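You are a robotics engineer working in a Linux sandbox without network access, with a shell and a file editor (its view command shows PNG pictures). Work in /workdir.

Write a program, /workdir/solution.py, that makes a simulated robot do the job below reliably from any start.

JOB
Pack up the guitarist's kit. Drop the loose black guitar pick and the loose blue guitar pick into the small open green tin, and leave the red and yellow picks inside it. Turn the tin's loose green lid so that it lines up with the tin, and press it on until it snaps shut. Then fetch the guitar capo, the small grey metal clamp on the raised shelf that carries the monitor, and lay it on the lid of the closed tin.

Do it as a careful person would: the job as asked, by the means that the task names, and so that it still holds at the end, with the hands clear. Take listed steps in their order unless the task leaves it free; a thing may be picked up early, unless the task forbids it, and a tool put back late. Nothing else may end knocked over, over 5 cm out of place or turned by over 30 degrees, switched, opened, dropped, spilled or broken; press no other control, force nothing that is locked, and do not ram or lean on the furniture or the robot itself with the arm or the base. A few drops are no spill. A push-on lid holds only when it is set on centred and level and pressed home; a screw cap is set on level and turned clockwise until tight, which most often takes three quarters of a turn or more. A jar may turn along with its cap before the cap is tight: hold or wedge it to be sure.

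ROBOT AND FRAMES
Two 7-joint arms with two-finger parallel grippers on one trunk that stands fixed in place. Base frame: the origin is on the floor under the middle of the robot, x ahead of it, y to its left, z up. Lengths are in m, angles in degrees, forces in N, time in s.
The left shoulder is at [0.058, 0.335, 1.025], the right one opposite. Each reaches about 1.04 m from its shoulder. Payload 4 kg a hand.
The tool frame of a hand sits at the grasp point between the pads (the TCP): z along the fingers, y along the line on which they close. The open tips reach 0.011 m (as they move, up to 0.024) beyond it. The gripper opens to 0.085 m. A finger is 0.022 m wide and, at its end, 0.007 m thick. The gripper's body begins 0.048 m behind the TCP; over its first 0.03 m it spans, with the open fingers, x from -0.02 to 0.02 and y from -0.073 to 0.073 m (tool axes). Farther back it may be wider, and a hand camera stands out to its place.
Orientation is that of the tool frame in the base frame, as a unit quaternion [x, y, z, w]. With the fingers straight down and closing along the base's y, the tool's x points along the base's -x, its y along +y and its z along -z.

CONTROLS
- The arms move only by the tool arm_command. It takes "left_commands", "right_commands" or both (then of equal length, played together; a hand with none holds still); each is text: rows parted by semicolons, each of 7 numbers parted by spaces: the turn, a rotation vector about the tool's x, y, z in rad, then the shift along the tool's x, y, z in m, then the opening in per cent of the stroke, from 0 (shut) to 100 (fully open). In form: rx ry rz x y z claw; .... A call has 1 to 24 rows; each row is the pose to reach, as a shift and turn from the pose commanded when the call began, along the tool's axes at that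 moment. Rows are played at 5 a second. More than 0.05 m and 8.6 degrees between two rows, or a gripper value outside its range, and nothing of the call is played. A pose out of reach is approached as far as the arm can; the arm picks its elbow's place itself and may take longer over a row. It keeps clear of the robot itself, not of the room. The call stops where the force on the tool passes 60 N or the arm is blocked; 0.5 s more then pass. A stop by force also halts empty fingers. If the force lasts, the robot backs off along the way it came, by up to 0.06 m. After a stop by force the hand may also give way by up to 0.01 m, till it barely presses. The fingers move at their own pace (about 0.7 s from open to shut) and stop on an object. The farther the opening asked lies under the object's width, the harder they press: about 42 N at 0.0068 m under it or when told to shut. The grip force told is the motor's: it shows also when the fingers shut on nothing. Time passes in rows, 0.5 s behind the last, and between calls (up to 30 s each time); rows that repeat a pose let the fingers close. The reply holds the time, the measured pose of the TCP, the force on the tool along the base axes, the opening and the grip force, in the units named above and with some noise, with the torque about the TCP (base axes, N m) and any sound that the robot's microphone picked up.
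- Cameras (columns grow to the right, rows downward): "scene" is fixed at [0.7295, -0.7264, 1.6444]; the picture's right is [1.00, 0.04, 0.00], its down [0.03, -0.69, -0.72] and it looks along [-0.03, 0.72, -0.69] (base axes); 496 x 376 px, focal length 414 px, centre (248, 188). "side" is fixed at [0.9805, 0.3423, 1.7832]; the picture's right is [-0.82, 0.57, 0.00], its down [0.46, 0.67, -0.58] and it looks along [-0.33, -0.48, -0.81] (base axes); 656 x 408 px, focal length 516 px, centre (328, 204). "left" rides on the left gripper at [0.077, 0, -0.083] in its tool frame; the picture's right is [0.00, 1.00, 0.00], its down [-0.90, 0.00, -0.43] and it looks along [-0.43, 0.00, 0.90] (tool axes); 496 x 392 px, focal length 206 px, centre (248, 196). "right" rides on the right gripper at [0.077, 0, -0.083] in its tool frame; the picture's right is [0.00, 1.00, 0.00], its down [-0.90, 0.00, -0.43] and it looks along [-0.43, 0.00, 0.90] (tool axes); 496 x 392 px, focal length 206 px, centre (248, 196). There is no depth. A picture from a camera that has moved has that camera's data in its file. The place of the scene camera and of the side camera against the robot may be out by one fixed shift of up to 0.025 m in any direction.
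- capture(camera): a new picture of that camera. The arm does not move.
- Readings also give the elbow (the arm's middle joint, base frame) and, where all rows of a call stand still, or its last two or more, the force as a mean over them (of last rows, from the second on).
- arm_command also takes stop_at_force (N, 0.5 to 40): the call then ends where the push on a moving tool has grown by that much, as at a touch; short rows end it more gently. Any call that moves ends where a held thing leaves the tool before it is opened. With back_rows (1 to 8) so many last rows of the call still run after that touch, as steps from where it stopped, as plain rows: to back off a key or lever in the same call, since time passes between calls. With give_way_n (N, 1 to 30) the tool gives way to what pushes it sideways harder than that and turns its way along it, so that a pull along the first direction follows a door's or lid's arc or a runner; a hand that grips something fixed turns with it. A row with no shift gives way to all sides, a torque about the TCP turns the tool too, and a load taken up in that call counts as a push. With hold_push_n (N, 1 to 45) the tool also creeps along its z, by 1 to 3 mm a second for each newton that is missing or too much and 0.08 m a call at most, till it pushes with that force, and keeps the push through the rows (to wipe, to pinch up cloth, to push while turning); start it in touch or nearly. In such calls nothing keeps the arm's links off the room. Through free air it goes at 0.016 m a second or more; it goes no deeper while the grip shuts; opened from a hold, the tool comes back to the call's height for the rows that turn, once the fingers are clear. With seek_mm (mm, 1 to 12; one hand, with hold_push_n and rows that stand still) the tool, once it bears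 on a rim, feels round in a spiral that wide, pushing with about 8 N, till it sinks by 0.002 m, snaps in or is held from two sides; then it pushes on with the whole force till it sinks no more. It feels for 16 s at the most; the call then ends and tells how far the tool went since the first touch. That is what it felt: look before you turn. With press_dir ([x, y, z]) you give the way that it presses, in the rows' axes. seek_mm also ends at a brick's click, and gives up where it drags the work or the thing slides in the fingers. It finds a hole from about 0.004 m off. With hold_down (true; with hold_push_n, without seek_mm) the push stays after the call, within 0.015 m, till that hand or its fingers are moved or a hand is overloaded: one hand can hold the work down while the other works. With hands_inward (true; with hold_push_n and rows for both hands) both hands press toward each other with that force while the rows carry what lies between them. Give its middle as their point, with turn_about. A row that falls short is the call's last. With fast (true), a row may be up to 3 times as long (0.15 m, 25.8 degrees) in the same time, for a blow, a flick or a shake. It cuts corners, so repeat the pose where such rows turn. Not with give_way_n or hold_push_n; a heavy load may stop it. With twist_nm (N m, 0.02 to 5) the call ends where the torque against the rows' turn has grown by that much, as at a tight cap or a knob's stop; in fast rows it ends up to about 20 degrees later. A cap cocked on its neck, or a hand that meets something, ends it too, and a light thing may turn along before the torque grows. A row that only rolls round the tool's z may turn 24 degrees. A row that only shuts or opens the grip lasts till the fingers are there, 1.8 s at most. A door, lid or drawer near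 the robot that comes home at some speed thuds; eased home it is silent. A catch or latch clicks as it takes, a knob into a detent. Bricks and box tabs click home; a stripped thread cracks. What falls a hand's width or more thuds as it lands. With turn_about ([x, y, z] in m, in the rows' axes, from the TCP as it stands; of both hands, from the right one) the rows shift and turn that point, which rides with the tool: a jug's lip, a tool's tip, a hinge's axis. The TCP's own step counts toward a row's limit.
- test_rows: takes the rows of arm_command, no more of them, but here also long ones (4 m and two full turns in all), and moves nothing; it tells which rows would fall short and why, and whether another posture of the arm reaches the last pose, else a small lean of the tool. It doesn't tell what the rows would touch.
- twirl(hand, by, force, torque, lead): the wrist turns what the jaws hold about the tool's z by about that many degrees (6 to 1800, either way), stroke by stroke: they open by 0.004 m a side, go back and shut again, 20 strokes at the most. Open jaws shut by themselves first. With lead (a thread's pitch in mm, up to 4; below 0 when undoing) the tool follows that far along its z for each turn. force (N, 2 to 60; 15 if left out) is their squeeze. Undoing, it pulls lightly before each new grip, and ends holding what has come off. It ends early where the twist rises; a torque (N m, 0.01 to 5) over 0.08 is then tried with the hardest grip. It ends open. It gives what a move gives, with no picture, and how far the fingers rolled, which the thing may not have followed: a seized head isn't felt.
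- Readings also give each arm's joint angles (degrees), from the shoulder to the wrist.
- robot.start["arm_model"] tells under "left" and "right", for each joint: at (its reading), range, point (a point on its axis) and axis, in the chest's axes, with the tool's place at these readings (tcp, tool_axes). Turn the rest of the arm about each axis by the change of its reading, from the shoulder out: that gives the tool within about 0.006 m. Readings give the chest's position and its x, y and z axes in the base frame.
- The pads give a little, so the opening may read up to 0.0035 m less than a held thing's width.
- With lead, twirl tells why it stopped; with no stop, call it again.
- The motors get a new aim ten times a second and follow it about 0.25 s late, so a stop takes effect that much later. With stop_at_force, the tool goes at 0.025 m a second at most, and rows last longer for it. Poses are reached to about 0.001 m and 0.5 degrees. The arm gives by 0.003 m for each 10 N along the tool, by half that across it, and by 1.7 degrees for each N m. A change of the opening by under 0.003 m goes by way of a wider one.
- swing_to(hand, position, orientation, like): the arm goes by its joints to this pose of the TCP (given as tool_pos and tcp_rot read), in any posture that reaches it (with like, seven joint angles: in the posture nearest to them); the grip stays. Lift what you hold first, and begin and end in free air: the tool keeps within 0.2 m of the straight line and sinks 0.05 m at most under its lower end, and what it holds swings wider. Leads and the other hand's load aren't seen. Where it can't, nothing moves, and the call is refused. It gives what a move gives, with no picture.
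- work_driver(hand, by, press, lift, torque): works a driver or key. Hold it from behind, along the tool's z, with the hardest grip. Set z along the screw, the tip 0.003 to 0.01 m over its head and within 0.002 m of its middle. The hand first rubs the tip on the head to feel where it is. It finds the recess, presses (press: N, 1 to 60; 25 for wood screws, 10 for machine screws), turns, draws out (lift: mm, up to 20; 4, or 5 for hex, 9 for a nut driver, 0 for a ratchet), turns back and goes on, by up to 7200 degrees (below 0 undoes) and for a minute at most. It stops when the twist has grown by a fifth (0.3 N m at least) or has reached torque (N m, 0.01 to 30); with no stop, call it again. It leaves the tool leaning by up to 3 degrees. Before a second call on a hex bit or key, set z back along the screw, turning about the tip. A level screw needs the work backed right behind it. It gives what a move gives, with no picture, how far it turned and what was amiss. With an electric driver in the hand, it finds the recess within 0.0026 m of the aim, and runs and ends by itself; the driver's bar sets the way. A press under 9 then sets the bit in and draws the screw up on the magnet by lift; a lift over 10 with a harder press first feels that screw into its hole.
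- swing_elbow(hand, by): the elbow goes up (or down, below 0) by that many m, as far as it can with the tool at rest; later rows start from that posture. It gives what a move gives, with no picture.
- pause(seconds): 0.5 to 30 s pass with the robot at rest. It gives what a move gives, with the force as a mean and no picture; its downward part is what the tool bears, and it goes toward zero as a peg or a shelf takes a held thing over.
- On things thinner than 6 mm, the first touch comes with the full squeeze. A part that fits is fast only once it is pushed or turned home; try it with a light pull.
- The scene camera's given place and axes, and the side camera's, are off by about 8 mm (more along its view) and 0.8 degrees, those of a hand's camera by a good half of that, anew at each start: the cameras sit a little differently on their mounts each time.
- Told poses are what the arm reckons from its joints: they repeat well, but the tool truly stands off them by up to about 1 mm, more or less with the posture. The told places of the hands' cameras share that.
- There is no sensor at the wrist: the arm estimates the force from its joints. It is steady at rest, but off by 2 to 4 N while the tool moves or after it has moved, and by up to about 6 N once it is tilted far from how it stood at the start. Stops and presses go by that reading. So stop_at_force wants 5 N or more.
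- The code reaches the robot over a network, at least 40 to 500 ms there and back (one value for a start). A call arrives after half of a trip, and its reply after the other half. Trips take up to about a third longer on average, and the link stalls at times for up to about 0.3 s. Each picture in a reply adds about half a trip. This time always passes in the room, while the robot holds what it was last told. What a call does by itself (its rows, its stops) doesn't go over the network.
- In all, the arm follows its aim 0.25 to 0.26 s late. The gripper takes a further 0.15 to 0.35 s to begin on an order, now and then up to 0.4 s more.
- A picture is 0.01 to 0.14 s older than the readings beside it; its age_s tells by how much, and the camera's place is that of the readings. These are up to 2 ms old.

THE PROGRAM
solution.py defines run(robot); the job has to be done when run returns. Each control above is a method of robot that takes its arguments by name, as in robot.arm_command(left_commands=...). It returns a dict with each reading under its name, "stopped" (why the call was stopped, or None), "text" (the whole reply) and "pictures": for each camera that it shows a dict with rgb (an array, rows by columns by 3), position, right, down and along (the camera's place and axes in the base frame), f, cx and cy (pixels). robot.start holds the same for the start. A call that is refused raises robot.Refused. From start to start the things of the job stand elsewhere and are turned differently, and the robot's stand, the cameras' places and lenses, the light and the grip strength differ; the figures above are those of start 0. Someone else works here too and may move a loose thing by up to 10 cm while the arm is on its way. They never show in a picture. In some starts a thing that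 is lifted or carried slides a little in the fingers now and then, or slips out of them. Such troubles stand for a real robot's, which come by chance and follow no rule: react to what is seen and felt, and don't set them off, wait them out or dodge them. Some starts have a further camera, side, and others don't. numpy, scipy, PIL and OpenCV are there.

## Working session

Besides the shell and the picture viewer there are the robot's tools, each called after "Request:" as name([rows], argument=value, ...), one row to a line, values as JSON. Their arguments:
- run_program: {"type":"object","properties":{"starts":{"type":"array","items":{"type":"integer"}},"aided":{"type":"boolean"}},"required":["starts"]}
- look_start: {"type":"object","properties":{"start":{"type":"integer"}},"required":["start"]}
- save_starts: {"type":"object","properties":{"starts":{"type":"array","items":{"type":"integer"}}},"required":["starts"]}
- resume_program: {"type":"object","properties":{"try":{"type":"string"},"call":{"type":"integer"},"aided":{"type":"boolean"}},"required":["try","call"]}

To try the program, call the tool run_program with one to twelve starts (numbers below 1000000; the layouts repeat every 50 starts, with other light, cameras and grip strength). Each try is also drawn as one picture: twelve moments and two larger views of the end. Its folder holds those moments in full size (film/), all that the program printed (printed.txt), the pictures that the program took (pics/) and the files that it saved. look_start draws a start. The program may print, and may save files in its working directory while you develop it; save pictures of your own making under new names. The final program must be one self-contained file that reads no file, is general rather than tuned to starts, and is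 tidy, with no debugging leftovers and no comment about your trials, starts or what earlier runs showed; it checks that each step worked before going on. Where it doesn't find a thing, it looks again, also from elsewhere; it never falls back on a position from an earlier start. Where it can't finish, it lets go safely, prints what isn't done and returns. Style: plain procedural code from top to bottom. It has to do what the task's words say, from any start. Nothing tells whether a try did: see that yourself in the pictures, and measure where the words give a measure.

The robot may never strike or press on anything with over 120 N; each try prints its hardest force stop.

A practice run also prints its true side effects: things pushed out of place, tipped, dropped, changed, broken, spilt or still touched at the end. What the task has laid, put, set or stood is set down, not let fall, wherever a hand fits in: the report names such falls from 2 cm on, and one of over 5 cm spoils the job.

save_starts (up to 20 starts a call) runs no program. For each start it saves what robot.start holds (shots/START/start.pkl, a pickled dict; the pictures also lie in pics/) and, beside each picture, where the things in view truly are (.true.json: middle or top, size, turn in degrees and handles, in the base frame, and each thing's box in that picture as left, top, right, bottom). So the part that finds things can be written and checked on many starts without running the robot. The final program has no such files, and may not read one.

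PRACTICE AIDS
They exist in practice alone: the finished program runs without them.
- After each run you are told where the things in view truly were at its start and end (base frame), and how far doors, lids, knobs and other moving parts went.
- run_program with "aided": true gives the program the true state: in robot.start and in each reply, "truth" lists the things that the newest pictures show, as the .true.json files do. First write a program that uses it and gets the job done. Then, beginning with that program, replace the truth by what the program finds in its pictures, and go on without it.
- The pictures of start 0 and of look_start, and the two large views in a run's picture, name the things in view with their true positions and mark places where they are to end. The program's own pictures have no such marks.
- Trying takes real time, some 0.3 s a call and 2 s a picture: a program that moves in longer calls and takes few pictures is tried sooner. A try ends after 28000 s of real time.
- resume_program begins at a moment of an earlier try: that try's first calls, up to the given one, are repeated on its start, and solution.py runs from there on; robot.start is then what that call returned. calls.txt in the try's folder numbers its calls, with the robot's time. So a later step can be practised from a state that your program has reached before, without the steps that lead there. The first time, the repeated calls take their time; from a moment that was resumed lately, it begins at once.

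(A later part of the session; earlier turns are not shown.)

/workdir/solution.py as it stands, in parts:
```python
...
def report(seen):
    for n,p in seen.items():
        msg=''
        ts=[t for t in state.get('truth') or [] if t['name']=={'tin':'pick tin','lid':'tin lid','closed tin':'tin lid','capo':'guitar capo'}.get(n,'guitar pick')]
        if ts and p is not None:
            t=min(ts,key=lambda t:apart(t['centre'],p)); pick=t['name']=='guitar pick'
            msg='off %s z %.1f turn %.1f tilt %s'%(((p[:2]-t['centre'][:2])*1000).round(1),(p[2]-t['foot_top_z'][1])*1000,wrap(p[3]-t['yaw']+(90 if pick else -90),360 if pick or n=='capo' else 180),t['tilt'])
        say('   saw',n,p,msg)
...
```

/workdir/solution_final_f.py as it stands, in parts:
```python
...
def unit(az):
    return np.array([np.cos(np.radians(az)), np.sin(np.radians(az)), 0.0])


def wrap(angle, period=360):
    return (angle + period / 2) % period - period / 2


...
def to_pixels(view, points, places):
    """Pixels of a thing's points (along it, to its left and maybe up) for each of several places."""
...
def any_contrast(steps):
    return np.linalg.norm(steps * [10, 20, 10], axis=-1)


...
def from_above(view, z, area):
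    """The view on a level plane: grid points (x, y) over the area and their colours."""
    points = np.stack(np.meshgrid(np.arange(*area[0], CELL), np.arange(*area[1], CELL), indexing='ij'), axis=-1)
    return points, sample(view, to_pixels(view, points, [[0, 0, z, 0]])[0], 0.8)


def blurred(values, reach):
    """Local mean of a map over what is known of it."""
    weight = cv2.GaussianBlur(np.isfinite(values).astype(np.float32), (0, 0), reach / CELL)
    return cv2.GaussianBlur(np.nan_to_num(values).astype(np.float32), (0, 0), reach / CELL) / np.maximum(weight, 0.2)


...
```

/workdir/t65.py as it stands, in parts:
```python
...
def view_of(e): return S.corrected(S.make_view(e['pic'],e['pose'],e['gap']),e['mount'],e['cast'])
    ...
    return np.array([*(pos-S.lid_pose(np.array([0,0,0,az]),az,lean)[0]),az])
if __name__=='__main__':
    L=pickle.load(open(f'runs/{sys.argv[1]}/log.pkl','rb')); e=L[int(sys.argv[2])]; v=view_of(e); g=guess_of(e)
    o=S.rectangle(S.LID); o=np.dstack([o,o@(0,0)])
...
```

Request:
run_program(starts=[1119,1120,3,6,22,940,927,8,14,31,46,35], aided=true)

```text
start 1119: the program ran to its end; ended at 82 s after 44 calls; force stops 0; side effects: capo tipped; capo was dropped, not set down; picture: runs/115_start1119/film.png
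truly, at the start (base frame, m): guitar pick middle [0.543, -0.126, 0.821], turned 87.0 degrees; pick tin middle [0.574, 0.046, 0.83], turned 3.0 degrees; guitar pick middle [0.685, 0.013, 0.821], turned -73.0 degrees; guitar capo middle [0.988, -0.358, 0.987], turned -93.0 degrees; tin lid middle [0.63, 0.15, 0.824], turned -90.0 degrees; guitar pick middle [0.575, 0.065, 0.825], turned 93.0 degrees; guitar pick middle [0.577, 0.029, 0.825], turned 93.0 degrees; fn key middle [0.71, -0.204, 0.827], slid to -0.0 (shut 0.0, open 0.002); alt key middle [0.71, -0.227, 0.827], slid to -0.0 (shut 0.0, open 0.002); ctrl key middle [0.71, -0.178, 0.827], slid to -0.0 (shut 0.0, open 0.002)
truly, at the end (base frame, m): guitar pick middle [0.543, -0.126, 0.821], turned 87.0 degrees; pick tin middle [0.574, 0.046, 0.83], turned 3.0 degrees; guitar pick middle [0.685, 0.013, 0.821], turned -73.0 degrees; guitar capo middle [0.753, -0.334, 0.84], turned -137.0 degrees; tin lid middle [0.63, 0.15, 0.824], turned -90.0 degrees; gel wrist rest middle [0.596, -0.66, 0.828]; keypad zero key middle [0.71, -0.522, 0.827], slid to -0.0 (shut 0.0, open 0.002); menu key middle [0.71, -0.382, 0.827], slid to -0.0 (shut 0.0, open 0.002); second alt key middle [0.71, -0.359, 0.827], slid to -0.0 (shut 0.0, open 0.002); second shift key middle [0.728, -0.414, 0.827], slid to -0.0 (shut 0.0, open 0.002); keypad enter key middle [0.719, -0.567, 0.827], slid to -0.0 (shut 0.0, open 0.002); slash key middle [0.728, -0.38, 0.827], slid to -0.0 (shut 0.0, open 0.002); dot key middle [0.728, -0.361, 0.827], slid to -0.0 (shut 0.0, open 0.002); instant print middle [0.825, 0.422, 0.981], turned -86.0 degrees; comma key middle [0.728, -0.343, 0.827], slid to -0.0 (shut 0.0, open 0.002); enter key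 middle [0.746, -0.419, 0.827], slid to -0.0 (shut 0.0, open 0.002)
truly, parts that move: fn key slides from 0 (shut) to 2 (open) mm: -0 at the start, -0 to -0 on the way, -0 at the end; alt key slides from 0 (shut) to 2 (open) mm: -0 at the start, -0 to -0 on the way, -0 at the end; ctrl key slides from 0 (shut) to 2 (open) mm: -0 at the start, -0 to -0 on the way, -0 at the end; back arrow key slides from 0 (shut) to 2 (open) mm: -0 at the start, -0 to -0 on the way, -0 at the end; down arrow key slides from 0 (shut) to 2 (open) mm: -0 at the start, -0 to -0 on the way, -0 at the end; second ctrl key slides from 0 (shut) to 2 (open) mm: -0 at the start, -0 to -0 on the way, -0 at the end; forward arrow key slides from 0 (shut) to 2 (open) mm: -0 at the start, -0 to -0 on the way, -0 at the end; second fn key slides from 0 (shut) to 2 (open) mm: -0 at the start, -0 to -0 on the way, -0 at the end
Not done: black pick into the tin, blue pick into the tin, lid pressed on, capo on the lid

start 1120: the program ran to its end; ended at 69 s after 43 calls; force stops 0; side effects: none; picture: runs/115_start1120/film.png
truly, at the start (base frame, m): guitar pick middle [0.693, -0.114, 0.821], turned -68.0 degrees; pick tin middle [0.749, 0.109, 0.83], turned 19.0 degrees; guitar pick middle [0.701, 0.288, 0.821], turned 111.0 degrees; guitar capo middle [0.988, -0.358, 0.987], turned -93.0 degrees; tin lid middle [0.63, 0.15, 0.824], turned -90.0 degrees; pop filter middle [0.378, -0.915, 1.02], turned to -0.0 degrees (shut 0.0, open -60.0); gel wrist rest middle [0.596, -0.66, 0.828]
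truly, at the end (base frame, m): guitar pick middle [0.693, -0.114, 0.821], turned -68.0 degrees; pick tin middle [0.749, 0.109, 0.83], turned 19.0 degrees; guitar pick middle [0.701, 0.288, 0.821], turned 111.0 degrees; guitar capo middle [0.962, -0.359, 0.987], turned -90.0 degrees; tin lid middle [0.63, 0.15, 0.824], turned -90.0 degrees; gel wrist rest middle [0.596, -0.66, 0.828]; back arrow key middle [0.71, -0.453, 0.827], slid to -0.0 (shut 0.0, open 0.002); down arrow key middle [0.71, -0.471, 0.827], slid to -0.0 (shut 0.0, open 0.002); forward arrow key middle [0.71, -0.49, 0.827], slid to -0.0 (shut 0.0, open 0.002); second ctrl key middle [0.71, -0.426, 0.827], slid to -0.0 (shut 0.0, open 0.002); second fn key middle [0.71, -0.403, 0.827], slid to -0.0 (shut 0.0, open 0.002); keypad zero key middle [0.71, -0.522, 0.827], slid to -0.0 (shut 0.0, open 0.002); menu key middle [0.71, -0.382, 0.827], slid to -0.0 (shut 0.0, open 0.002); second alt key middle [0.71, -0.359, 0.827], slid to -0.0 (shut 0.0, open 0.002); up arrow key middle [0.728, -0.471, 0.827], slid to -0.0 (shut 0.0, open 0.002); second shift key middle [0.728, -0.414, 0.827], slid to -0.0 (shut 0.0, open 0.002)
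truly, parts that move: pop filter turns from 0 (shut) to -60 (open) degrees: -0 at the start, -0 to -0 on the way, -0 at the end; down arrow key slides from 0 (shut) to 2 (open) mm: -0 at the start, -0 to -0 on the way, -0 at the end; back arrow key slides from 0 (shut) to 2 (open) mm: -0 at the start, -0 to -0 on the way, -0 at the end; forward arrow key slides from 0 (shut) to 2 (open) mm: -0 at the start, -0 to -0 on the way, -0 at the end; second ctrl key slides from 0 (shut) to 2 (open) mm: -0 at the start, -0 to -0 on the way, -0 at the end; keypad zero key slides from 0 (shut) to 2 (open) mm: -0 at the start, -0 to -0 on the way, -0 at the end; second fn key slides from 0 (shut) to 2 (open) mm: -0 at the start, -0 to -0 on the way, -0 at the end; menu key slides from 0 (shut) to 2 (open) mm: -0 at the start, -0 to -0 on the way, -0 at the end
Not done: black pick into the tin, blue pick into the tin, lid pressed on, capo on the lid

start 3: the program ran to its end; ended at 80 s after 44 calls; force stops 0; side effects: capo tipped; capo was dropped, not set down; picture: runs/115_start3/film.png
truly, at the start (base frame, m): guitar pick middle [0.754, 0.016, 0.821], turned -174.0 degrees; pick tin middle [0.737, -0.06, 0.83], turned 130.0 degrees; guitar pick middle [0.657, 0.281, 0.821], turned 22.0 degrees; guitar capo middle [0.988, -0.358, 0.987], turned -93.0 degrees; tin lid middle [0.63, 0.15, 0.824], turned -90.0 degrees
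truly, at the end (base frame, m): guitar pick middle [0.754, 0.016, 0.821], turned -174.0 degrees; pick tin middle [0.737, -0.06, 0.83], turned 130.0 degrees; guitar pick middle [0.657, 0.281, 0.821], turned 22.0 degrees; guitar capo middle [0.755, -0.347, 0.84], turned -153.0 degrees; tin lid middle [0.63, 0.15, 0.824], turned -90.0 degrees; gel wrist rest middle [0.596, -0.66, 0.828]; back arrow key middle [0.71, -0.453, 0.827], slid to -0.0 (shut 0.0, open 0.002); down arrow key middle [0.71, -0.471, 0.827], slid to -0.0 (shut 0.0, open 0.002); forward arrow key middle [0.71, -0.49, 0.827], slid to -0.0 (shut 0.0, open 0.002); second ctrl key middle [0.71, -0.426, 0.827], slid to -0.0 (shut 0.0, open 0.002); second fn key middle [0.71, -0.403, 0.827], slid to -0.0 (shut 0.0, open 0.002); keypad zero key middle [0.71, -0.522, 0.827], slid to -0.0 (shut 0.0, open 0.002); menu key middle [0.71, -0.382, 0.827], slid to -0.0 (shut 0.0, open 0.002); keypad dot key middle [0.71, -0.549, 0.827], slid to -0.0 (shut 0.0, open 0.002); second alt key middle [0.71, -0.359, 0.827], slid to -0.0 (shut 0.0, open 0.002); up arrow key middle [0.728, -0.471, 0.827], slid to -0.0 (shut 0.0, open 0.002)
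truly, parts that move: back arrow key slides from 0 (shut) to 2 (open) mm: -0 at the start, -0 to -0 on the way, -0 at the end; second ctrl key slides from 0 (shut) to 2 (open) mm: -0 at the start, -0 to -0 on the way, -0 at the end; down arrow key slides from 0 (shut) to 2 (open) mm: -0 at the start, -0 to -0 on the way, -0 at the end; forward arrow key slides from 0 (shut) to 2 (open) mm: -0 at the start, -0 to -0 on the way, -0 at the end; second fn key slides from 0 (shut) to 2 (open) mm: -0 at the start, -0 to -0 on the way, -0 at the end; menu key slides from 0 (shut) to 2 (open) mm: -0 at the start, -0 to -0 on the way, -0 at the end; keypad zero key slides from 0 (shut) to 2 (open) mm: -0 at the start, -0 to -0 on the way, -0 at the end; second alt key slides from 0 (shut) to 2 (open) mm: -0 at the start, -0 to -0 on the way, -0 at the end
Not done: black pick into the tin, blue pick into the tin, lid pressed on, capo on the lid

start 6: the program ran to its end; ended at 75 s after 45 calls; force stops 0; side effects: capo tipped; capo was dropped, not set down; picture: runs/115_start6/film.png
truly, at the start (base frame, m): guitar pick middle [0.646, -0.012, 0.821], turned -169.0 degrees; pick tin middle [0.684, 0.073, 0.83], turned -24.0 degrees; guitar pick middle [0.756, 0.315, 0.821], turned -25.0 degrees; guitar capo middle [0.988, -0.308, 0.987], turned -93.0 degrees; tin lid middle [0.63, 0.2, 0.824], turned -90.0 degrees
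truly, at the end (base frame, m): guitar pick middle [0.646, -0.012, 0.821], turned -169.0 degrees; pick tin middle [0.684, 0.073, 0.83], turned -24.0 degrees; guitar pick middle [0.756, 0.315, 0.821], turned -25.0 degrees; guitar capo middle [0.705, -0.279, 0.838], turned 173.0 degrees; tin lid middle [0.63, 0.2, 0.824], turned -90.0 degrees; gel wrist rest middle [0.596, -0.61, 0.828]; keypad zero key middle [0.71, -0.472, 0.827], slid to -0.0 (shut 0.0, open 0.002); pop filter middle [0.378, -0.865, 1.02], turned to -0.0 degrees (shut 0.0, open -60.0); down arrow key middle [0.71, -0.421, 0.827], slid to -0.0 (shut 0.0, open 0.002); back arrow key middle [0.71, -0.403, 0.827], slid to -0.0 (shut 0.0, open 0.002); second ctrl key middle [0.71, -0.376, 0.827], slid to -0.0 (shut 0.0, open 0.002); keypad enter key middle [0.719, -0.517, 0.827], slid to -0.0 (shut 0.0, open 0.002); second fn key middle [0.71, -0.353, 0.827], slid to -0.0 (shut 0.0, open 0.002); up arrow key middle [0.728, -0.421, 0.827], slid to -0.0 (shut 0.0, open 0.002); menu key middle [0.71, -0.332, 0.827], slid to -0.0 (shut 0.0, open 0.002); second shift key middle [0.728, -0.364, 0.827], slid to -0.0 (shut 0.0, open 0.002)
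truly, parts that move: forward arrow key slides from 0 (shut) to 2 (open) mm: -0 at the start, -0 to -0 on the way, -0 at the end; keypad zero key slides from 0 (shut) to 2 (open) mm: -0 at the start, -0 to -0 on the way, -0 at the end; down arrow key slides from 0 (shut) to 2 (open) mm: -0 at the start, -0 to -0 on the way, -0 at the end; back arrow key slides from 0 (shut) to 2 (open) mm: -0 at the start, -0 to -0 on the way, -0 at the end; keypad dot key slides from 0 (shut) to 2 (open) mm: -0 at the start, -0 to -0 on the way, -0 at the end; second ctrl key slides from 0 (shut) to 2 (open) mm: -0 at the start, -0 to -0 on the way, -0 at the end; second fn key slides from 0 (shut) to 2 (open) mm: -0 at the start, -0 to -0 on the way, -0 at the end; pop filter turns from 0 (shut) to -60 (open) degrees: -0 at the start, -0 to -0 on the way, -0 at the end
Not done: black pick into the tin, blue pick into the tin, lid pressed on, capo on the lid

start 22: the program ran to its end; ended at 69 s after 43 calls; force stops 0; side effects: capo tipped; capo was dropped, not set down; picture: runs/115_start22/film.png
truly, at the start (base frame, m): guitar pick middle [0.532, 0.124, 0.821], turned 70.0 degrees; pick tin middle [0.671, -0.014, 0.83], turned -31.0 degrees; guitar pick middle [0.592, 0.11, 0.821], turned -160.0 degrees; guitar capo middle [0.988, -0.308, 0.987], turned -93.0 degrees; tin lid middle [0.63, 0.2, 0.824], turned -90.0 degrees
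truly, at the end (base frame, m): guitar pick middle [0.532, 0.124, 0.821], turned 70.0 degrees; pick tin middle [0.671, -0.014, 0.83], turned -31.0 degrees; guitar pick middle [0.592, 0.11, 0.821], turned -160.0 degrees; guitar capo middle [0.763, -0.288, 0.84], turned -144.0 degrees; tin lid middle [0.63, 0.2, 0.824], turned -90.0 degrees; gel wrist rest middle [0.596, -0.61, 0.828]; keypad zero key middle [0.71, -0.472, 0.827], slid to -0.0 (shut 0.0, open 0.002); pop filter middle [0.378, -0.865, 1.02], turned to -0.0 degrees (shut 0.0, open -60.0); down arrow key middle [0.71, -0.421, 0.827], slid to -0.0 (shut 0.0, open 0.002); back arrow key middle [0.71, -0.403, 0.827], slid to -0.0 (shut 0.0, open 0.002); second ctrl key middle [0.71, -0.375, 0.827], slid to -0.0 (shut 0.0, open 0.002); keypad enter key middle [0.719, -0.517, 0.827], slid to -0.0 (shut 0.0, open 0.002); second fn key middle [0.71, -0.353, 0.827], slid to -0.0 (shut 0.0, open 0.002); menu key middle [0.71, -0.332, 0.827], slid to -0.0 (shut 0.0, open 0.002); second shift key middle [0.728, -0.364, 0.827], slid to -0.0 (shut 0.0, open 0.002); second alt key middle [0.71, -0.309, 0.827], slid to -0.0 (shut 0.0, open 0.002)
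truly, parts that move: forward arrow key slides from 0 (shut) to 2 (open) mm: -0 at the start, -0 to -0 on the way, -0 at the end; keypad zero key slides from 0 (shut) to 2 (open) mm: -0 at the start, -0 to -0 on the way, -0 at the end; down arrow key slides from 0 (shut) to 2 (open) mm: -0 at the start, -0 to -0 on the way, -0 at the end; back arrow key slides from 0 (shut) to 2 (open) mm: -0 at the start, -0 to -0 on the way, -0 at the end; keypad dot key slides from 0 (shut) to 2 (open) mm: -0 at the start, -0 to -0 on the way, -0 at the end; second ctrl key slides from 0 (shut) to 2 (open) mm: -0 at the start, -0 to -0 on the way, -0 at the end; second fn key slides from 0 (shut) to 2 (open) mm: -0 at the start, -0 to -0 on the way, -0 at the end; pop filter turns from 0 (shut) to -60 (open) degrees: -0 at the start, -0 to -0 on the way, -0 at the end
Not done: black pick into the tin, blue pick into the tin, lid pressed on, capo on the lid

start 940: the program ran to its end; ended at 73 s after 44 calls; force stops 0; side effects: capo tipped; capo was dropped, not set down; picture: runs/115_start940/film.png
truly, at the start (base frame, m): guitar pick middle [0.521, -0.133, 0.821], turned 3.0 degrees; pick tin middle [0.756, 0.096, 0.83], turned -8.0 degrees; guitar pick middle [0.713, 0.232, 0.821], turned 165.0 degrees; guitar capo middle [0.988, -0.358, 0.987], turned -93.0 degrees; tin lid middle [0.63, 0.15, 0.824], turned -90.0 degrees; fn key middle [0.71, -0.204, 0.827], slid to -0.0 (shut 0.0, open 0.002); ctrl key middle [0.71, -0.178, 0.827], slid to -0.0 (shut 0.0, open 0.002); alt key middle [0.71, -0.227, 0.827], slid to -0.0 (shut 0.0, open 0.002)
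truly, at the end (base frame, m): guitar pick middle [0.521, -0.133, 0.821], turned 3.0 degrees; pick tin middle [0.756, 0.096, 0.83], turned -8.0 degrees; guitar pick middle [0.713, 0.232, 0.821], turned 165.0 degrees; guitar capo middle [0.679, -0.376, 0.831], turned -90.0 degrees; tin lid middle [0.63, 0.15, 0.824], turned -90.0 degrees; gel wrist rest middle [0.596, -0.66, 0.828]; back arrow key middle [0.71, -0.453, 0.827], slid to -0.0 (shut 0.0, open 0.002); down arrow key middle [0.71, -0.471, 0.827], slid to -0.0 (shut 0.0, open 0.002); forward arrow key middle [0.71, -0.49, 0.827], slid to -0.0 (shut 0.0, open 0.002); second ctrl key middle [0.71, -0.426, 0.827], slid to -0.0 (shut 0.0, open 0.002); second fn key middle [0.71, -0.403, 0.827], slid to -0.0 (shut 0.0, open 0.002); keypad zero key middle [0.71, -0.522, 0.827], slid to -0.0 (shut 0.0, open 0.002); menu key middle [0.71, -0.382, 0.827], slid to -0.0 (shut 0.0, open 0.002); keypad dot key middle [0.71, -0.549, 0.827], slid to -0.0 (shut 0.0, open 0.002); second alt key middle [0.71, -0.359, 0.827], slid to -0.0 (shut 0.0, open 0.002); up arrow key middle [0.728, -0.471, 0.827], slid to -0.0 (shut 0.0, open 0.002)
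truly, parts that move: fn key slides from 0 (shut) to 2 (open) mm: -0 at the start, -0 to -0 on the way, -0 at the end; ctrl key slides from 0 (shut) to 2 (open) mm: -0 at the start, -0 to -0 on the way, -0 at the end; alt key slides from 0 (shut) to 2 (open) mm: -0 at the start, -0 to -0 on the way, -0 at the end; back arrow key slides from 0 (shut) to 2 (open) mm: -0 at the start, -0 to -0 on the way, -0 at the end; down arrow key slides from 0 (shut) to 2 (open) mm: -0 at the start, -0 to -0 on the way, -0 at the end; second ctrl key slides from 0 (shut) to 2 (open) mm: -0 at the start, -0 to -0 on the way, -0 at the end; forward arrow key slides from 0 (shut) to 2 (open) mm: -0 at the start, -0 to -0 on the way, -0 at the end; second fn key slides from 0 (shut) to 2 (open) mm: -0 at the start, -0 to -0 on the way, -0 at the end
Not done: black pick into the tin, blue pick into the tin, lid pressed on, capo on the lid

start 927: the program ran to its end; ended at 75 s after 44 calls; force stops 0; side effects: capo tipped; capo was dropped, not set down; picture: runs/115_start927/film.png
truly, at the start (base frame, m): guitar pick middle [0.808, -0.057, 0.821], turned -62.0 degrees; pick tin middle [0.634, 0.3, 0.83], turned -125.0 degrees; guitar pick middle [0.54, 0.082, 0.821], turned 88.0 degrees; guitar capo middle [0.988, -0.308, 0.987], turned -93.0 degrees; tin lid middle [0.63, 0.2, 0.824], turned -90.0 degrees
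truly, at the end (base frame, m): guitar pick middle [0.808, -0.057, 0.821], turned -62.0 degrees; pick tin middle [0.634, 0.3, 0.83], turned -125.0 degrees; guitar pick middle [0.54, 0.082, 0.821], turned 88.0 degrees; guitar capo middle [0.788, -0.418, 0.84], turned -17.0 degrees; tin lid middle [0.63, 0.2, 0.824], turned -90.0 degrees; gel wrist rest middle [0.596, -0.61, 0.828]; guitar pick middle [0.619, 0.308, 0.825], turned -35.0 degrees; guitar pick middle [0.649, 0.287, 0.825], turned -35.0 degrees; pop filter middle [0.378, -0.865, 1.02], turned to -0.0 degrees (shut 0.0, open -60.0); second shift key middle [0.728, -0.364, 0.827], slid to -0.0 (shut 0.0, open 0.002); instant print middle [0.825, 0.472, 0.981], turned -86.0 degrees
truly, parts that move: keypad zero key slides from 0 (shut) to 2 (open) mm: -0 at the start, -0 to -0 on the way, -0 at the end; keypad dot key slides from 0 (shut) to 2 (open) mm: -0 at the start, -0 to -0 on the way, -0 at the end; second ctrl key slides from 0 (shut) to 2 (open) mm: -0 at the start, -0 to -0 on the way, -0 at the end; pop filter turns from 0 (shut) to -60 (open) degrees: -0 at the start, -0 to -0 on the way, -0 at the end; keypad enter key slides from 0 (shut) to 2 (open) mm: -0 at the start, -0 to -0 on the way, -0 at the end; second shift key slides from 0 (shut) to 2 (open) mm: -0 at the start, -0 to -0 on the way, -0 at the end; second alt key slides from 0 (shut) to 2 (open) mm: -0 at the start, -0 to -0 on the way, -0 at the end; input load knob turns from 0 (shut) to 270 (open) degrees: 190 at the start, 190 to 190 on the way, 190 at the end
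Not done: black pick into the tin, blue pick into the tin, lid pressed on, capo on the lid

start 8: the program ran to its end; ended at 71 s after 45 calls; force stops 0; side effects: capo tipped; capo was dropped, not set down; picture: runs/115_start8/film.png
truly, at the start (base frame, m): guitar pick middle [0.548, -0.042, 0.821], turned 72.0 degrees; pick tin middle [0.698, 0.0, 0.83], turned 103.0 degrees; guitar pick middle [0.6, -0.051, 0.821], turned -59.0 degrees; guitar capo middle [0.988, -0.358, 0.987], turned -93.0 degrees; tin lid middle [0.63, 0.15, 0.824], turned -90.0 degrees
truly, at the end (base frame, m): guitar pick middle [0.548, -0.042, 0.821], turned 72.0 degrees; pick tin middle [0.698, 0.0, 0.83], turned 103.0 degrees; guitar pick middle [0.6, -0.051, 0.821], turned -59.0 degrees; guitar capo middle [0.813, -0.343, 0.834], turned 16.0 degrees; tin lid middle [0.63, 0.15, 0.824], turned -90.0 degrees; gel wrist rest middle [0.596, -0.659, 0.828]; back arrow key middle [0.71, -0.453, 0.827], slid to -0.0 (shut 0.0, open 0.002); down arrow key middle [0.71, -0.471, 0.827], slid to -0.0 (shut 0.0, open 0.002); forward arrow key middle [0.71, -0.489, 0.827], slid to -0.0 (shut 0.0, open 0.002); second ctrl key middle [0.71, -0.425, 0.827], slid to -0.0 (shut 0.0, open 0.002); second fn key middle [0.71, -0.402, 0.827], slid to -0.0 (shut 0.0, open 0.002); keypad zero key middle [0.71, -0.521, 0.827], slid to -0.0 (shut 0.0, open 0.002); menu key middle [0.71, -0.382, 0.827], slid to -0.0 (shut 0.0, open 0.002); second alt key middle [0.71, -0.359, 0.827], slid to -0.0 (shut 0.0, open 0.002); up arrow key middle [0.728, -0.471, 0.827], slid to -0.0 (shut 0.0, open 0.002); second shift key middle [0.728, -0.414, 0.827], slid to -0.0 (shut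 0.0, open 0.002)
truly, parts that move: back arrow key slides from 0 (shut) to 2 (open) mm: -0 at the start, -0 to -0 on the way, -0 at the end; down arrow key slides from 0 (shut) to 2 (open) mm: -0 at the start, -0 to -0 on the way, -0 at the end; second ctrl key slides from 0 (shut) to 2 (open) mm: -0 at the start, -0 to -0 on the way, -0 at the end; forward arrow key slides from 0 (shut) to 2 (open) mm: -0 at the start, -0 to -0 on the way, -0 at the end; second fn key slides from 0 (shut) to 2 (open) mm: -0 at the start, -0 to -0 on the way, -0 at the end; menu key slides from 0 (shut) to 2 (open) mm: -0 at the start, -0 to -0 on the way, -0 at the end; keypad zero key slides from 0 (shut) to 2 (open) mm: -0 at the start, -0 to -0 on the way, -0 at the end; second alt key slides from 0 (shut) to 2 (open) mm: -0 at the start, -0 to -0 on the way, -0 at the end
Not done: black pick into the tin, blue pick into the tin, lid pressed on, capo on the lid

start 14: the program ran to its end; ended at 78 s after 44 calls; force stops 0; side effects: capo tipped; capo was dropped, not set down; picture: runs/115_start14/film.png
truly, at the start (base frame, m): guitar pick middle [0.512, -0.032, 0.821], turned 21.0 degrees; pick tin middle [0.597, 0.014, 0.83], turned 23.0 degrees; guitar pick middle [0.693, 0.04, 0.821], turned -131.0 degrees; guitar capo middle [0.988, -0.308, 0.987], turned -93.0 degrees; tin lid middle [0.63, 0.2, 0.824], turned -90.0 degrees; guitar pick middle [0.591, 0.032, 0.825], turned 113.0 degrees; guitar pick middle [0.605, -0.001, 0.825], turned 113.0 degrees
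truly, at the end (base frame, m): guitar pick middle [0.512, -0.032, 0.821], turned 21.0 degrees; pick tin middle [0.597, 0.014, 0.83], turned 23.0 degrees; guitar pick middle [0.693, 0.04, 0.821], turned -131.0 degrees; guitar capo middle [0.705, -0.298, 0.838], turned -143.0 degrees; tin lid middle [0.63, 0.2, 0.824], turned -90.0 degrees; gel wrist rest middle [0.596, -0.61, 0.828]; keypad zero key middle [0.71, -0.472, 0.827], slid to -0.0 (shut 0.0, open 0.002); forward arrow key middle [0.71, -0.44, 0.827], slid to -0.0 (shut 0.0, open 0.002); pop filter middle [0.378, -0.865, 1.02], turned to -0.0 degrees (shut 0.0, open -60.0); down arrow key middle [0.71, -0.421, 0.827], slid to -0.0 (shut 0.0, open 0.002); keypad dot key middle [0.71, -0.499, 0.827], slid to -0.0 (shut 0.0, open 0.002); back arrow key middle [0.71, -0.403, 0.827], slid to -0.0 (shut 0.0, open 0.002); second ctrl key middle [0.71, -0.376, 0.827], slid to -0.0 (shut 0.0, open 0.002); keypad enter key middle [0.719, -0.517, 0.827], slid to -0.0 (shut 0.0, open 0.002); second fn key middle [0.71, -0.353, 0.827], slid to -0.0 (shut 0.0, open 0.002); keypad one key middle [0.728, -0.462, 0.827], slid to -0.0 (shut 0.0, open 0.002)
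truly, parts that move: forward arrow key slides from 0 (shut) to 2 (open) mm: -0 at the start, -0 to -0 on the way, -0 at the end; keypad zero key slides from 0 (shut) to 2 (open) mm: -0 at the start, -0 to -0 on the way, -0 at the end; down arrow key slides from 0 (shut) to 2 (open) mm: -0 at the start, -0 to -0 on the way, -0 at the end; back arrow key slides from 0 (shut) to 2 (open) mm: -0 at the start, -0 to -0 on the way, -0 at the end; keypad dot key slides from 0 (shut) to 2 (open) mm: -0 at the start, -0 to -0 on the way, -0 at the end; second ctrl key slides from 0 (shut) to 2 (open) mm: -0 at the start, -0 to -0 on the way, -0 at the end; pop filter turns from 0 (shut) to -60 (open) degrees: -0 at the start, -0 to -0 on the way, -0 at the end; second fn key slides from 0 (shut) to 2 (open) mm: -0 at the start, -0 to -0 on the way, -0 at the end
Not done: black pick into the tin, blue pick into the tin, lid pressed on, capo on the lid

start 31: the program ran to its end; ended at 64 s after 44 calls; force stops 0; side effects: capo tipped; capo was dropped, not set down; picture: runs/115_start31/film.png
truly, at the start (base frame, m): guitar pick middle [0.722, -0.02, 0.821], turned -71.0 degrees; pick tin middle [0.539, -0.011, 0.83], turned -179.0 degrees; guitar pick middle [0.728, 0.134, 0.821], turned 114.0 degrees; guitar capo middle [0.988, -0.258, 0.987], turned -93.0 degrees; tin lid middle [0.63, 0.25, 0.824], turned -90.0 degrees
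truly, at the end (base frame, m): guitar pick middle [0.722, -0.02, 0.821], turned -71.0 degrees; pick tin middle [0.539, -0.011, 0.83], turned -179.0 degrees; guitar pick middle [0.728, 0.134, 0.821], turned 114.0 degrees; guitar capo middle [0.68, -0.206, 0.833], turned 123.0 degrees; tin lid middle [0.63, 0.25, 0.824], turned -90.0 degrees; gel wrist rest middle [0.596, -0.56, 0.828]; pop filter middle [0.378, -0.815, 1.02], turned to -0.0 degrees (shut 0.0, open -60.0); keypad zero key middle [0.71, -0.422, 0.827], slid to -0.0 (shut 0.0, open 0.002); keypad enter key middle [0.719, -0.467, 0.827], slid to -0.0 (shut 0.0, open 0.002); back arrow key middle [0.71, -0.353, 0.827], slid to -0.0 (shut 0.0, open 0.002); second ctrl key middle [0.71, -0.326, 0.827], slid to -0.0 (shut 0.0, open 0.002); second fn key middle [0.71, -0.303, 0.827], slid to -0.0 (shut 0.0, open 0.002); instant print middle [0.825, 0.522, 0.981], turned -86.0 degrees
truly, parts that move: pop filter turns from 0 (shut) to -60 (open) degrees: -0 at the start, -0 to -0 on the way, -0 at the end; keypad zero key slides from 0 (shut) to 2 (open) mm: -0 at the start, -0 to -0 on the way, -0 at the end; keypad enter key slides from 0 (shut) to 2 (open) mm: -0 at the start, -0 to -0 on the way, -0 at the end; back arrow key slides from 0 (shut) to 2 (open) mm: -0 at the start, -0 to -0 on the way, -0 at the end; second ctrl key slides from 0 (shut) to 2 (open) mm: -0 at the start, -0 to -0 on the way, -0 at the end; second fn key slides from 0 (shut) to 2 (open) mm: -0 at the start, -0 to -0 on the way, -0 at the end; menu key slides from 0 (shut) to 2 (open) mm: -0 at the start, -0 to -0 on the way, -0 at the end; ctrl key slides from 0 (shut) to 2 (open) mm: -0 at the start, -0 to -0 on the way,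 -0 at the end
Not done: black pick into the tin, blue pick into the tin, lid pressed on, capo on the lid

start 46: the program ran to its end; ended at 70 s after 44 calls; force stops 0; side effects: capo tipped; capo was dropped, not set down; picture: runs/115_start46/film.png
truly, at the start (base frame, m): guitar pick middle [0.765, 0.148, 0.821], turned -98.0 degrees; pick tin middle [0.537, 0.115, 0.83], turned -118.0 degrees; guitar pick middle [0.735, 0.37, 0.821], turned 153.0 degrees; guitar capo middle [0.988, -0.258, 0.987], turned -93.0 degrees; tin lid middle [0.63, 0.25, 0.824], turned -90.0 degrees; guitar pick middle [0.521, 0.121, 0.825], turned -28.0 degrees; guitar pick middle [0.553, 0.104, 0.825], turned -28.0 degrees
truly, at the end (base frame, m): guitar pick middle [0.765, 0.148, 0.821], turned -98.0 degrees; pick tin middle [0.537, 0.115, 0.83], turned -118.0 degrees; guitar pick middle [0.735, 0.37, 0.821], turned 153.0 degrees; guitar capo middle [0.753, -0.213, 0.84], turned -158.0 degrees; tin lid middle [0.63, 0.25, 0.824], turned -90.0 degrees; gel wrist rest middle [0.596, -0.56, 0.828]; pop filter middle [0.378, -0.815, 1.02], turned to -0.0 degrees (shut 0.0, open -60.0); keypad dot key middle [0.71, -0.449, 0.827], slid to -0.0 (shut 0.0, open 0.002); keypad zero key middle [0.71, -0.422, 0.827], slid to -0.0 (shut 0.0, open 0.002); forward arrow key middle [0.71, -0.39, 0.827], slid to -0.0 (shut 0.0, open 0.002); keypad enter key middle [0.719, -0.467, 0.827], slid to -0.0 (shut 0.0, open 0.002); down arrow key middle [0.71, -0.371, 0.827], slid to -0.0 (shut 0.0, open 0.002); back arrow key middle [0.71, -0.353, 0.827], slid to -0.0 (shut 0.0, open 0.002); second ctrl key middle [0.71, -0.326, 0.827], slid to -0.0 (shut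 0.0, open 0.002); second fn key middle [0.71, -0.303, 0.827], slid to -0.0 (shut 0.0, open 0.002); instant print middle [0.825, 0.522, 0.981], turned -86.0 degrees
truly, parts that move: pop filter turns from 0 (shut) to -60 (open) degrees: -0 at the start, -0 to -0 on the way, -0 at the end; keypad enter key slides from 0 (shut) to 2 (open) mm: -0 at the start, -0 to -0 on the way, -0 at the end; second ctrl key slides from 0 (shut) to 2 (open) mm: -0 at the start, -0 to -0 on the way, -0 at the end; second fn key slides from 0 (shut) to 2 (open) mm: -0 at the start, -0 to -0 on the way, -0 at the end; keypad four key slides from 0 (shut) to 2 (open) mm: -0 at the start, -0 to -0 on the way, -0 at the end; menu key slides from 0 (shut) to 2 (open) mm: -0 at the start, -0 to -0 on the way, -0 at the end; second shift key slides from 0 (shut) to 2 (open) mm: -0 at the start, -0 to -0 on the way, -0 at the end; ctrl key slides from 0 (shut) to 2 (open) mm: -0 at the start, -0 to -0 on the way, -0 at the end
Not done: black pick into the tin, blue pick into the tin, lid pressed on, capo on the lid

start 35: the program ran to its end; ended at 71 s after 43 calls; force stops 0; side effects: none; picture: runs/115_start35/film.png
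truly, at the start (base frame, m): guitar pick middle [0.695, 0.057, 0.821], turned 4.0 degrees; pick tin middle [0.539, -0.049, 0.83], turned -67.0 degrees; guitar pick middle [0.845, 0.132, 0.821], turned 106.0 degrees; guitar capo middle [0.988, -0.308, 0.987], turned -93.0 degrees; tin lid middle [0.63, 0.2, 0.824], turned -90.0 degrees; guitar pick middle [0.524, -0.057, 0.825], turned 23.0 degrees; guitar pick middle [0.557, -0.043, 0.825], turned 23.0 degrees
truly, at the end (base frame, m): guitar pick middle [0.695, 0.057, 0.821], turned 4.0 degrees; pick tin middle [0.539, -0.049, 0.83], turned -67.0 degrees; guitar pick middle [0.845, 0.132, 0.821], turned 106.0 degrees; guitar capo middle [0.952, -0.308, 0.986], turned -90.0 degrees; tin lid middle [0.63, 0.2, 0.824], turned -90.0 degrees; gel wrist rest middle [0.596, -0.61, 0.828]; keypad zero key middle [0.71, -0.472, 0.827], slid to -0.0 (shut 0.0, open 0.002); pop filter middle [0.378, -0.865, 1.02], turned to -0.0 degrees (shut 0.0, open -60.0); second ctrl key middle [0.71, -0.376, 0.827], slid to -0.0 (shut 0.0, open 0.002); keypad enter key middle [0.719, -0.517, 0.827], slid to -0.0 (shut 0.0, open 0.002); second shift key middle [0.728, -0.364, 0.827], slid to -0.0 (shut 0.0, open 0.002); instant print middle [0.825, 0.472, 0.981], turned -86.0 degrees; enter key middle [0.746, -0.369, 0.827], slid to -0.0 (shut 0.0, open 0.002)
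truly, parts that move: keypad zero key slides from 0 (shut) to 2 (open) mm: -0 at the start, -0 to -0 on the way, -0 at the end; second ctrl key slides from 0 (shut) to 2 (open) mm: -0 at the start, -0 to -0 on the way, -0 at the end; pop filter turns from 0 (shut) to -60 (open) degrees: -0 at the start, -0 to -0 on the way, -0 at the end; keypad enter key slides from 0 (shut) to 2 (open) mm: -0 at the start, -0 to -0 on the way, -0 at the end; menu key slides from 0 (shut) to 2 (open) mm: -0 at the start, -0 to -0 on the way, -0 at the end; second shift key slides from 0 (shut) to 2 (open) mm: -0 at the start, -0 to -0 on the way, -0 at the end; second alt key slides from 0 (shut) to 2 (open) mm: -0 at the start, -0 to -0 on the way, -0 at the end; input load knob turns from 0 (shut) to 270 (open) degrees: 190 at the start, 190 to 190 on the way, 190 at the end
Not done: black pick into the tin, blue pick into the tin, lid pressed on, capo on the lid
```

```bash
cd /workdir && cp solution_final_f.py solution.py && cat > t76.py <<'E'
import pickle,numpy as np,cv2,glob,sys
from t65 import S,view_of
def load(d):
    L=pickle.load(open(d+'/log.pkl','rb'))
    k=L[-1]; b=[e for e in L if e['tag']=='before']; a=[e for e in L if e['tag']=='after']
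    ts=[t for e in a for t in e['truth'] or [] if t['name']=='guitar capo']
    return k,b,a,(ts[-1] if ts else None)
def changes(old,new):
    size=new['image'].shape[1::-1]
    corners=np.array([(0.6,-0.5),(0.9,-0.5),(0.9,-0.1),(0.6,-0.1)])
    H=cv2.getPerspectiveTransform(*(S.to_pixels(v,corners,[[0,0,S.KEYS,0]])[0].astype(np.float32) for v in (old,new)))
    was=cv2.GaussianBlur(cv2.warpPerspective(old['image'],H,size,borderMode=cv2.BORDER_REPLICATE),(0,0),0.8)
    now=cv2.GaussianBlur(new['image'],(0,0),0.8)
    d=now-was
    d-=np.median(d,axis=(0,1))
    return d,was,now
if __name__=='__main__':
  rows=[]
  for d in sorted(glob.glob('runs/115_start*'))[int(sys.argv[1]):int(sys.argv[2])]:
    k,b,a,t=load(d); print(d,t and (t['centre'],t['yaw'],t['tilt'],t['foot_top_z']))
    row=[]
    for e0,e1 in zip(b,a):
        v0,v1=view_of(e0),view_of(e1)
        print('  ',((e0['pose'][0]-e1['pose'][0])*1000).round(1),np.degrees(np.linalg.norm(e0['pose'][1]-e1['pose'][1])/1.41).round(2),end='')
        dd,was,now=changes(v0,v1)
        m=S.any_contrast(dd)
        row.append(cv2.resize(np.clip(m*40,0,255).astype(np.uint8),(372,294),interpolation=cv2.INTER_AREA))
    print(); rows.append(np.hstack(row))
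  cv2.imwrite('v/a.png',np.vstack(rows))
E
python3 t76.py 0 4
```

```text
runs/115_start1119 ([0.753, -0.334, 0.84], -137.0, 159, [0.819, 0.86])
   [0.2 0.2 0. ] 0.4   [ 0.  -0.4  0.6] 0.33   [ 0.3  0.4 -0.1] 0.34   [ 0.5  0.6 -0.6] 0.34
runs/115_start1120 ([0.962, -0.359, 0.987], -90.0, 2, [0.975, 1.0])
   [-0.4 -0.1  0. ] 0.23   [-0.5  0.3 -0.4] 0.16   [-0.5 -1.8  0.9] 0.25   [-0.1  0.1  0.6] 0.25
runs/115_start14 ([0.705, -0.298, 0.838], -143.0, 163, [0.819, 0.857])
   [ 0.2 -0.5  0.6] 0.38   [-0.8 -0.1  0.1] 0.22   [ 0.4  1.1 -1.4] 0.16   [-0.9  1.   0.4] 0.26
runs/115_start22 ([0.763, -0.288, 0.84], -144.0, 159, [0.819, 0.86])
   [-0.3  0.2 -0.3] 0.38   [-0.3 -0.1  0.1] 0.36   [-0.7  0.5  0. ] 0.11   [-0.5  0.1 -0.1] 0.41
```

View /workdir/v/a.png

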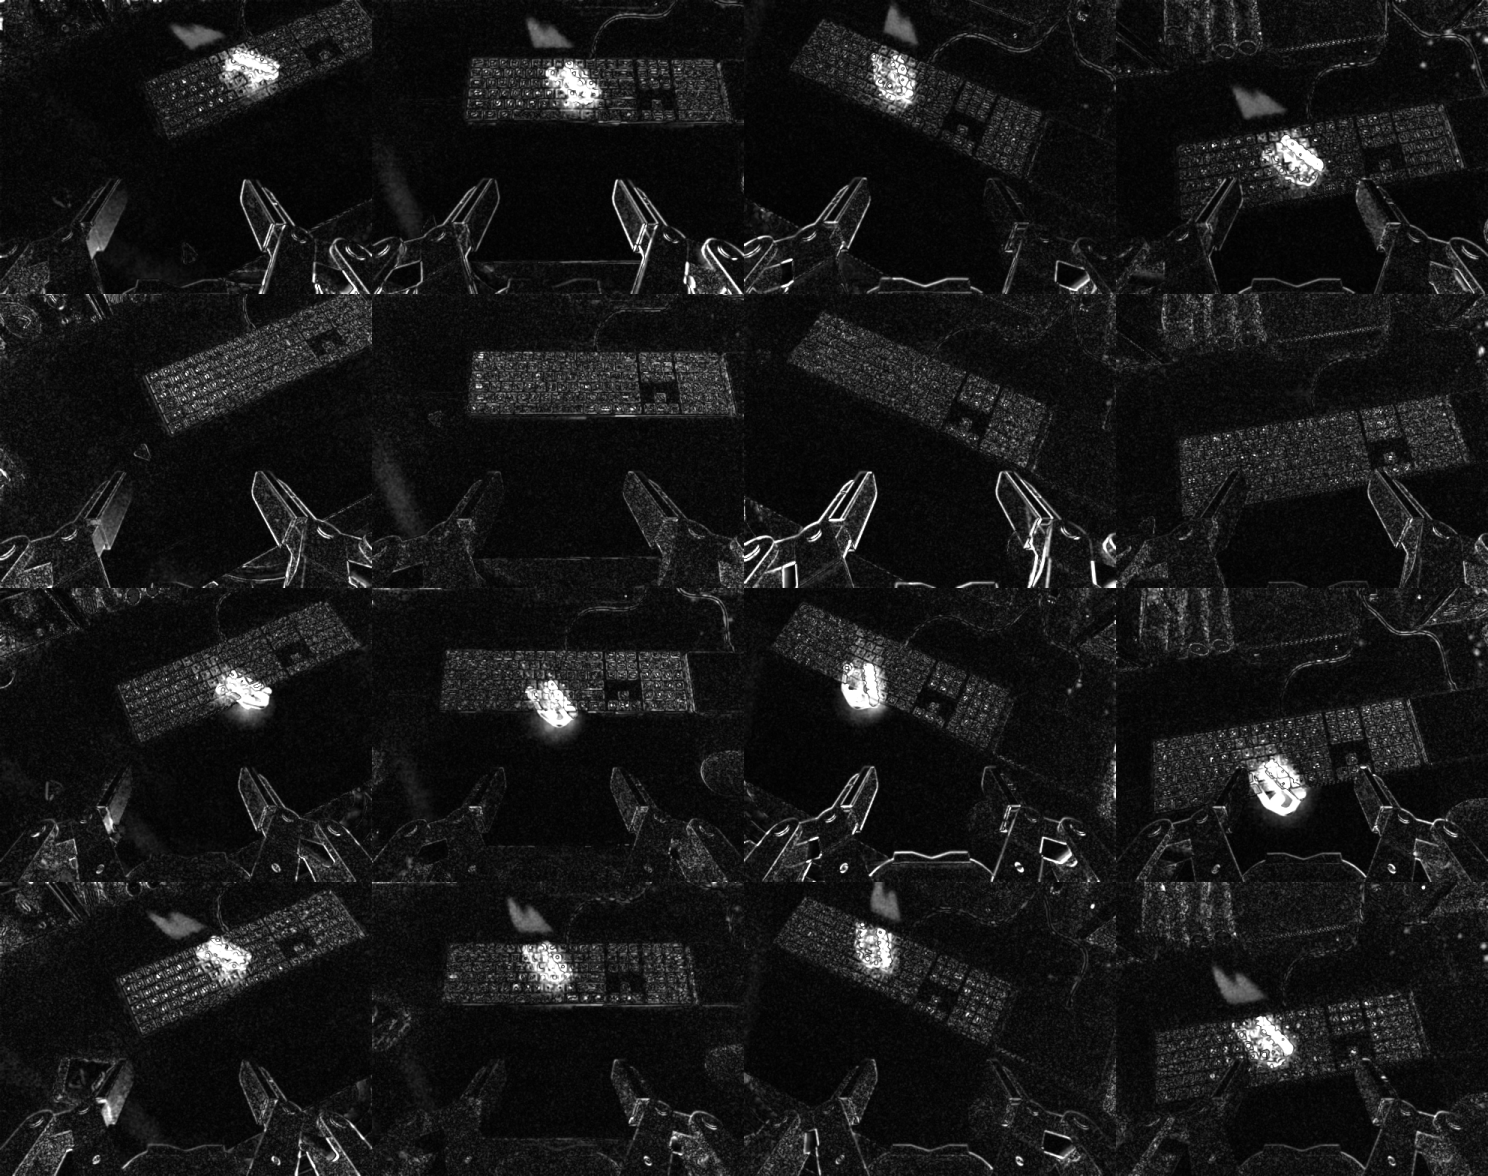

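```bash
cd /workdir && cat > t77.py <<'E'
from t76 import *
import itertools,warnings
warnings.simplefilter('ignore')
AREA=((0.52,0.96),(-0.58,-0.02))
def change_map(pairs,z,blur=0.002):
    maps=[]
    for old,new in pairs:
        (points,was),(_,now)=(S.from_above(v,z,AREA) for v in (old,new))
        d=now-was; d-=np.nanmedian(d,axis=(0,1))
        c=S.any_contrast(d)
        maps.append(S.blurred(np.minimum(c,8),blur)+0*c)
    return points,np.array(maps)
def locate(pairs,z,thr,mode):
    points,maps=change_map(pairs,z)
    m=np.nanmin(maps,axis=0) if mode=='min' else np.nanmean(maps,axis=0)
    m=np.nan_to_num(m)
    mask=cv2.morphologyEx((m>thr).astype(np.uint8),cv2.MORPH_CLOSE,np.ones((7,7)))
    n,lab=cv2.connectedComponents(mask)
    if n<2: return m,None
    p=max((points[lab==i] for i in range(1,n)),key=len)
    w,v=np.linalg.eigh(np.cov(p.T)) if len(p)>2 else ((0,0),np.eye(2))
    return m,(p.mean(0),np.degrees(np.arctan2(v[1,1],v[0,1])),len(p)*S.CELL**2*1e4,np.sqrt(12*np.array(w))*1000)
D=[]
for d in sorted(glob.glob('runs/115_start*')):
    k,b,a,t=load(d); D.append((d,[(view_of(x),view_of(y)) for x,y in zip(b,a)],t,k))
if __name__=='__main__':
  tiles=[]
  for d,pairs,t,k in D:
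    m,r=locate(pairs[:3],0.838,3,'min')
    m2,r2=locate(pairs[:3],0.838,3.5,'mean')
    f=lambda r: r and (((r[0]-t['centre'][:2])*1000).round(0),round(S.wrap(r[1]-t['yaw'],180)),round(r[2],1),r[3].round(0))
    print(d[9:],t['centre'],t['yaw'],t['tilt'],t['foot_top_z'],f(r),f(r2))
    i,j=((np.array(t['centre'][:2])-[AREA[0][0],AREA[1][0]])/S.CELL).astype(int)
    for mm in (m,m2):
        c=np.pad(mm,80)[i+30:i+130,j+30:j+130]; c=cv2.resize(np.clip(c*32,0,255).astype(np.uint8),None,fx=2,fy=2); c=cv2.cvtColor(c,cv2.COLOR_GRAY2BGR)
        u=S.unit(t['yaw'])*45; cv2.line(c,(int(100-u[1]),int(100-u[0])),(int(100+u[1]),int(100+u[0])),(0,0,255)); tiles.append(c)
  cv2.imwrite('v/a.png',np.vstack([np.hstack(tiles[i:i+6]) for i in range(0,len(tiles),6)]))
E
python3 t77.py
```

```text
start1119 [0.753, -0.334, 0.84] -137.0 159 [0.819, 0.86] (array([ 2., -4.]), 4, 35.6, array([48., 76.])) (array([ 2., -2.]), 5, 40.2, array([51., 80.]))
start1120 [0.962, -0.359, 0.987] -90.0 2 [0.975, 1.0] (array([-434., -187.]), 48, 0.1, array([2., 8.])) None
start14 [0.705, -0.298, 0.838] -143.0 163 [0.819, 0.857] (array([ 4., -2.]), 4, 38.7, array([50., 78.])) (array([ 5., -2.]), 5, 42.5, array([53., 79.]))
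start22 [0.763, -0.288, 0.84] -144.0 159 [0.819, 0.86] (array([ 3., -5.]), 8, 37.0, array([48., 76.])) (array([ 3., -5.]), 6, 38.8, array([49., 78.]))
start3 [0.755, -0.347, 0.84] -153.0 160 [0.819, 0.86] (array([ 5., -4.]), 3, 41.0, array([50., 80.])) (array([ 5., -3.]), 5, 43.2, array([52., 81.]))
start31 [0.68, -0.206, 0.833] 123.0 160 [0.81, 0.856] (array([ 3., -0.]), -6, 32.1, array([44., 74.])) (array([-3., -5.]), -8, 45.8, array([58., 77.]))
start35 [0.952, -0.308, 0.986] -90.0 0 [0.975, 0.998] (array([-400.,  235.]), 7, 0.2, array([4., 7.])) (array([-400.,  235.]), 8, 0.2, array([3., 6.]))
start46 [0.753, -0.213, 0.84] -158.0 159 [0.819, 0.86] (array([-1., -4.]), 7, 34.7, array([47., 73.])) (array([ 0., -4.]), 9, 38.7, array([51., 77.]))
start6 [0.705, -0.279, 0.838] 173.0 163 [0.819, 0.857] (array([ 3., -3.]), 6, 40.5, array([52., 76.])) (array([ 3., -2.]), 8, 45.7, array([58., 77.]))
start8 [0.813, -0.343, 0.834] 16.0 171 [0.815, 0.853] (array([-3.,  2.]), 2, 37.6, array([50., 75.])) (array([-5.,  5.]), 8, 44.9, array([56., 78.]))
start927 [0.788, -0.418, 0.84] -17.0 160 [0.819, 0.86] (array([6., 3.]), -2, 37.4, array([52., 81.])) (array([4., 2.]), -7, 49.5, array([56., 87.]))
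start940 [0.679, -0.376, 0.831] -90.0 178 [0.818, 0.844] (array([ 4., -0.]), 3, 41.0, array([51., 79.])) (array([3., 3.]), 4, 45.5, array([51., 86.]))
```

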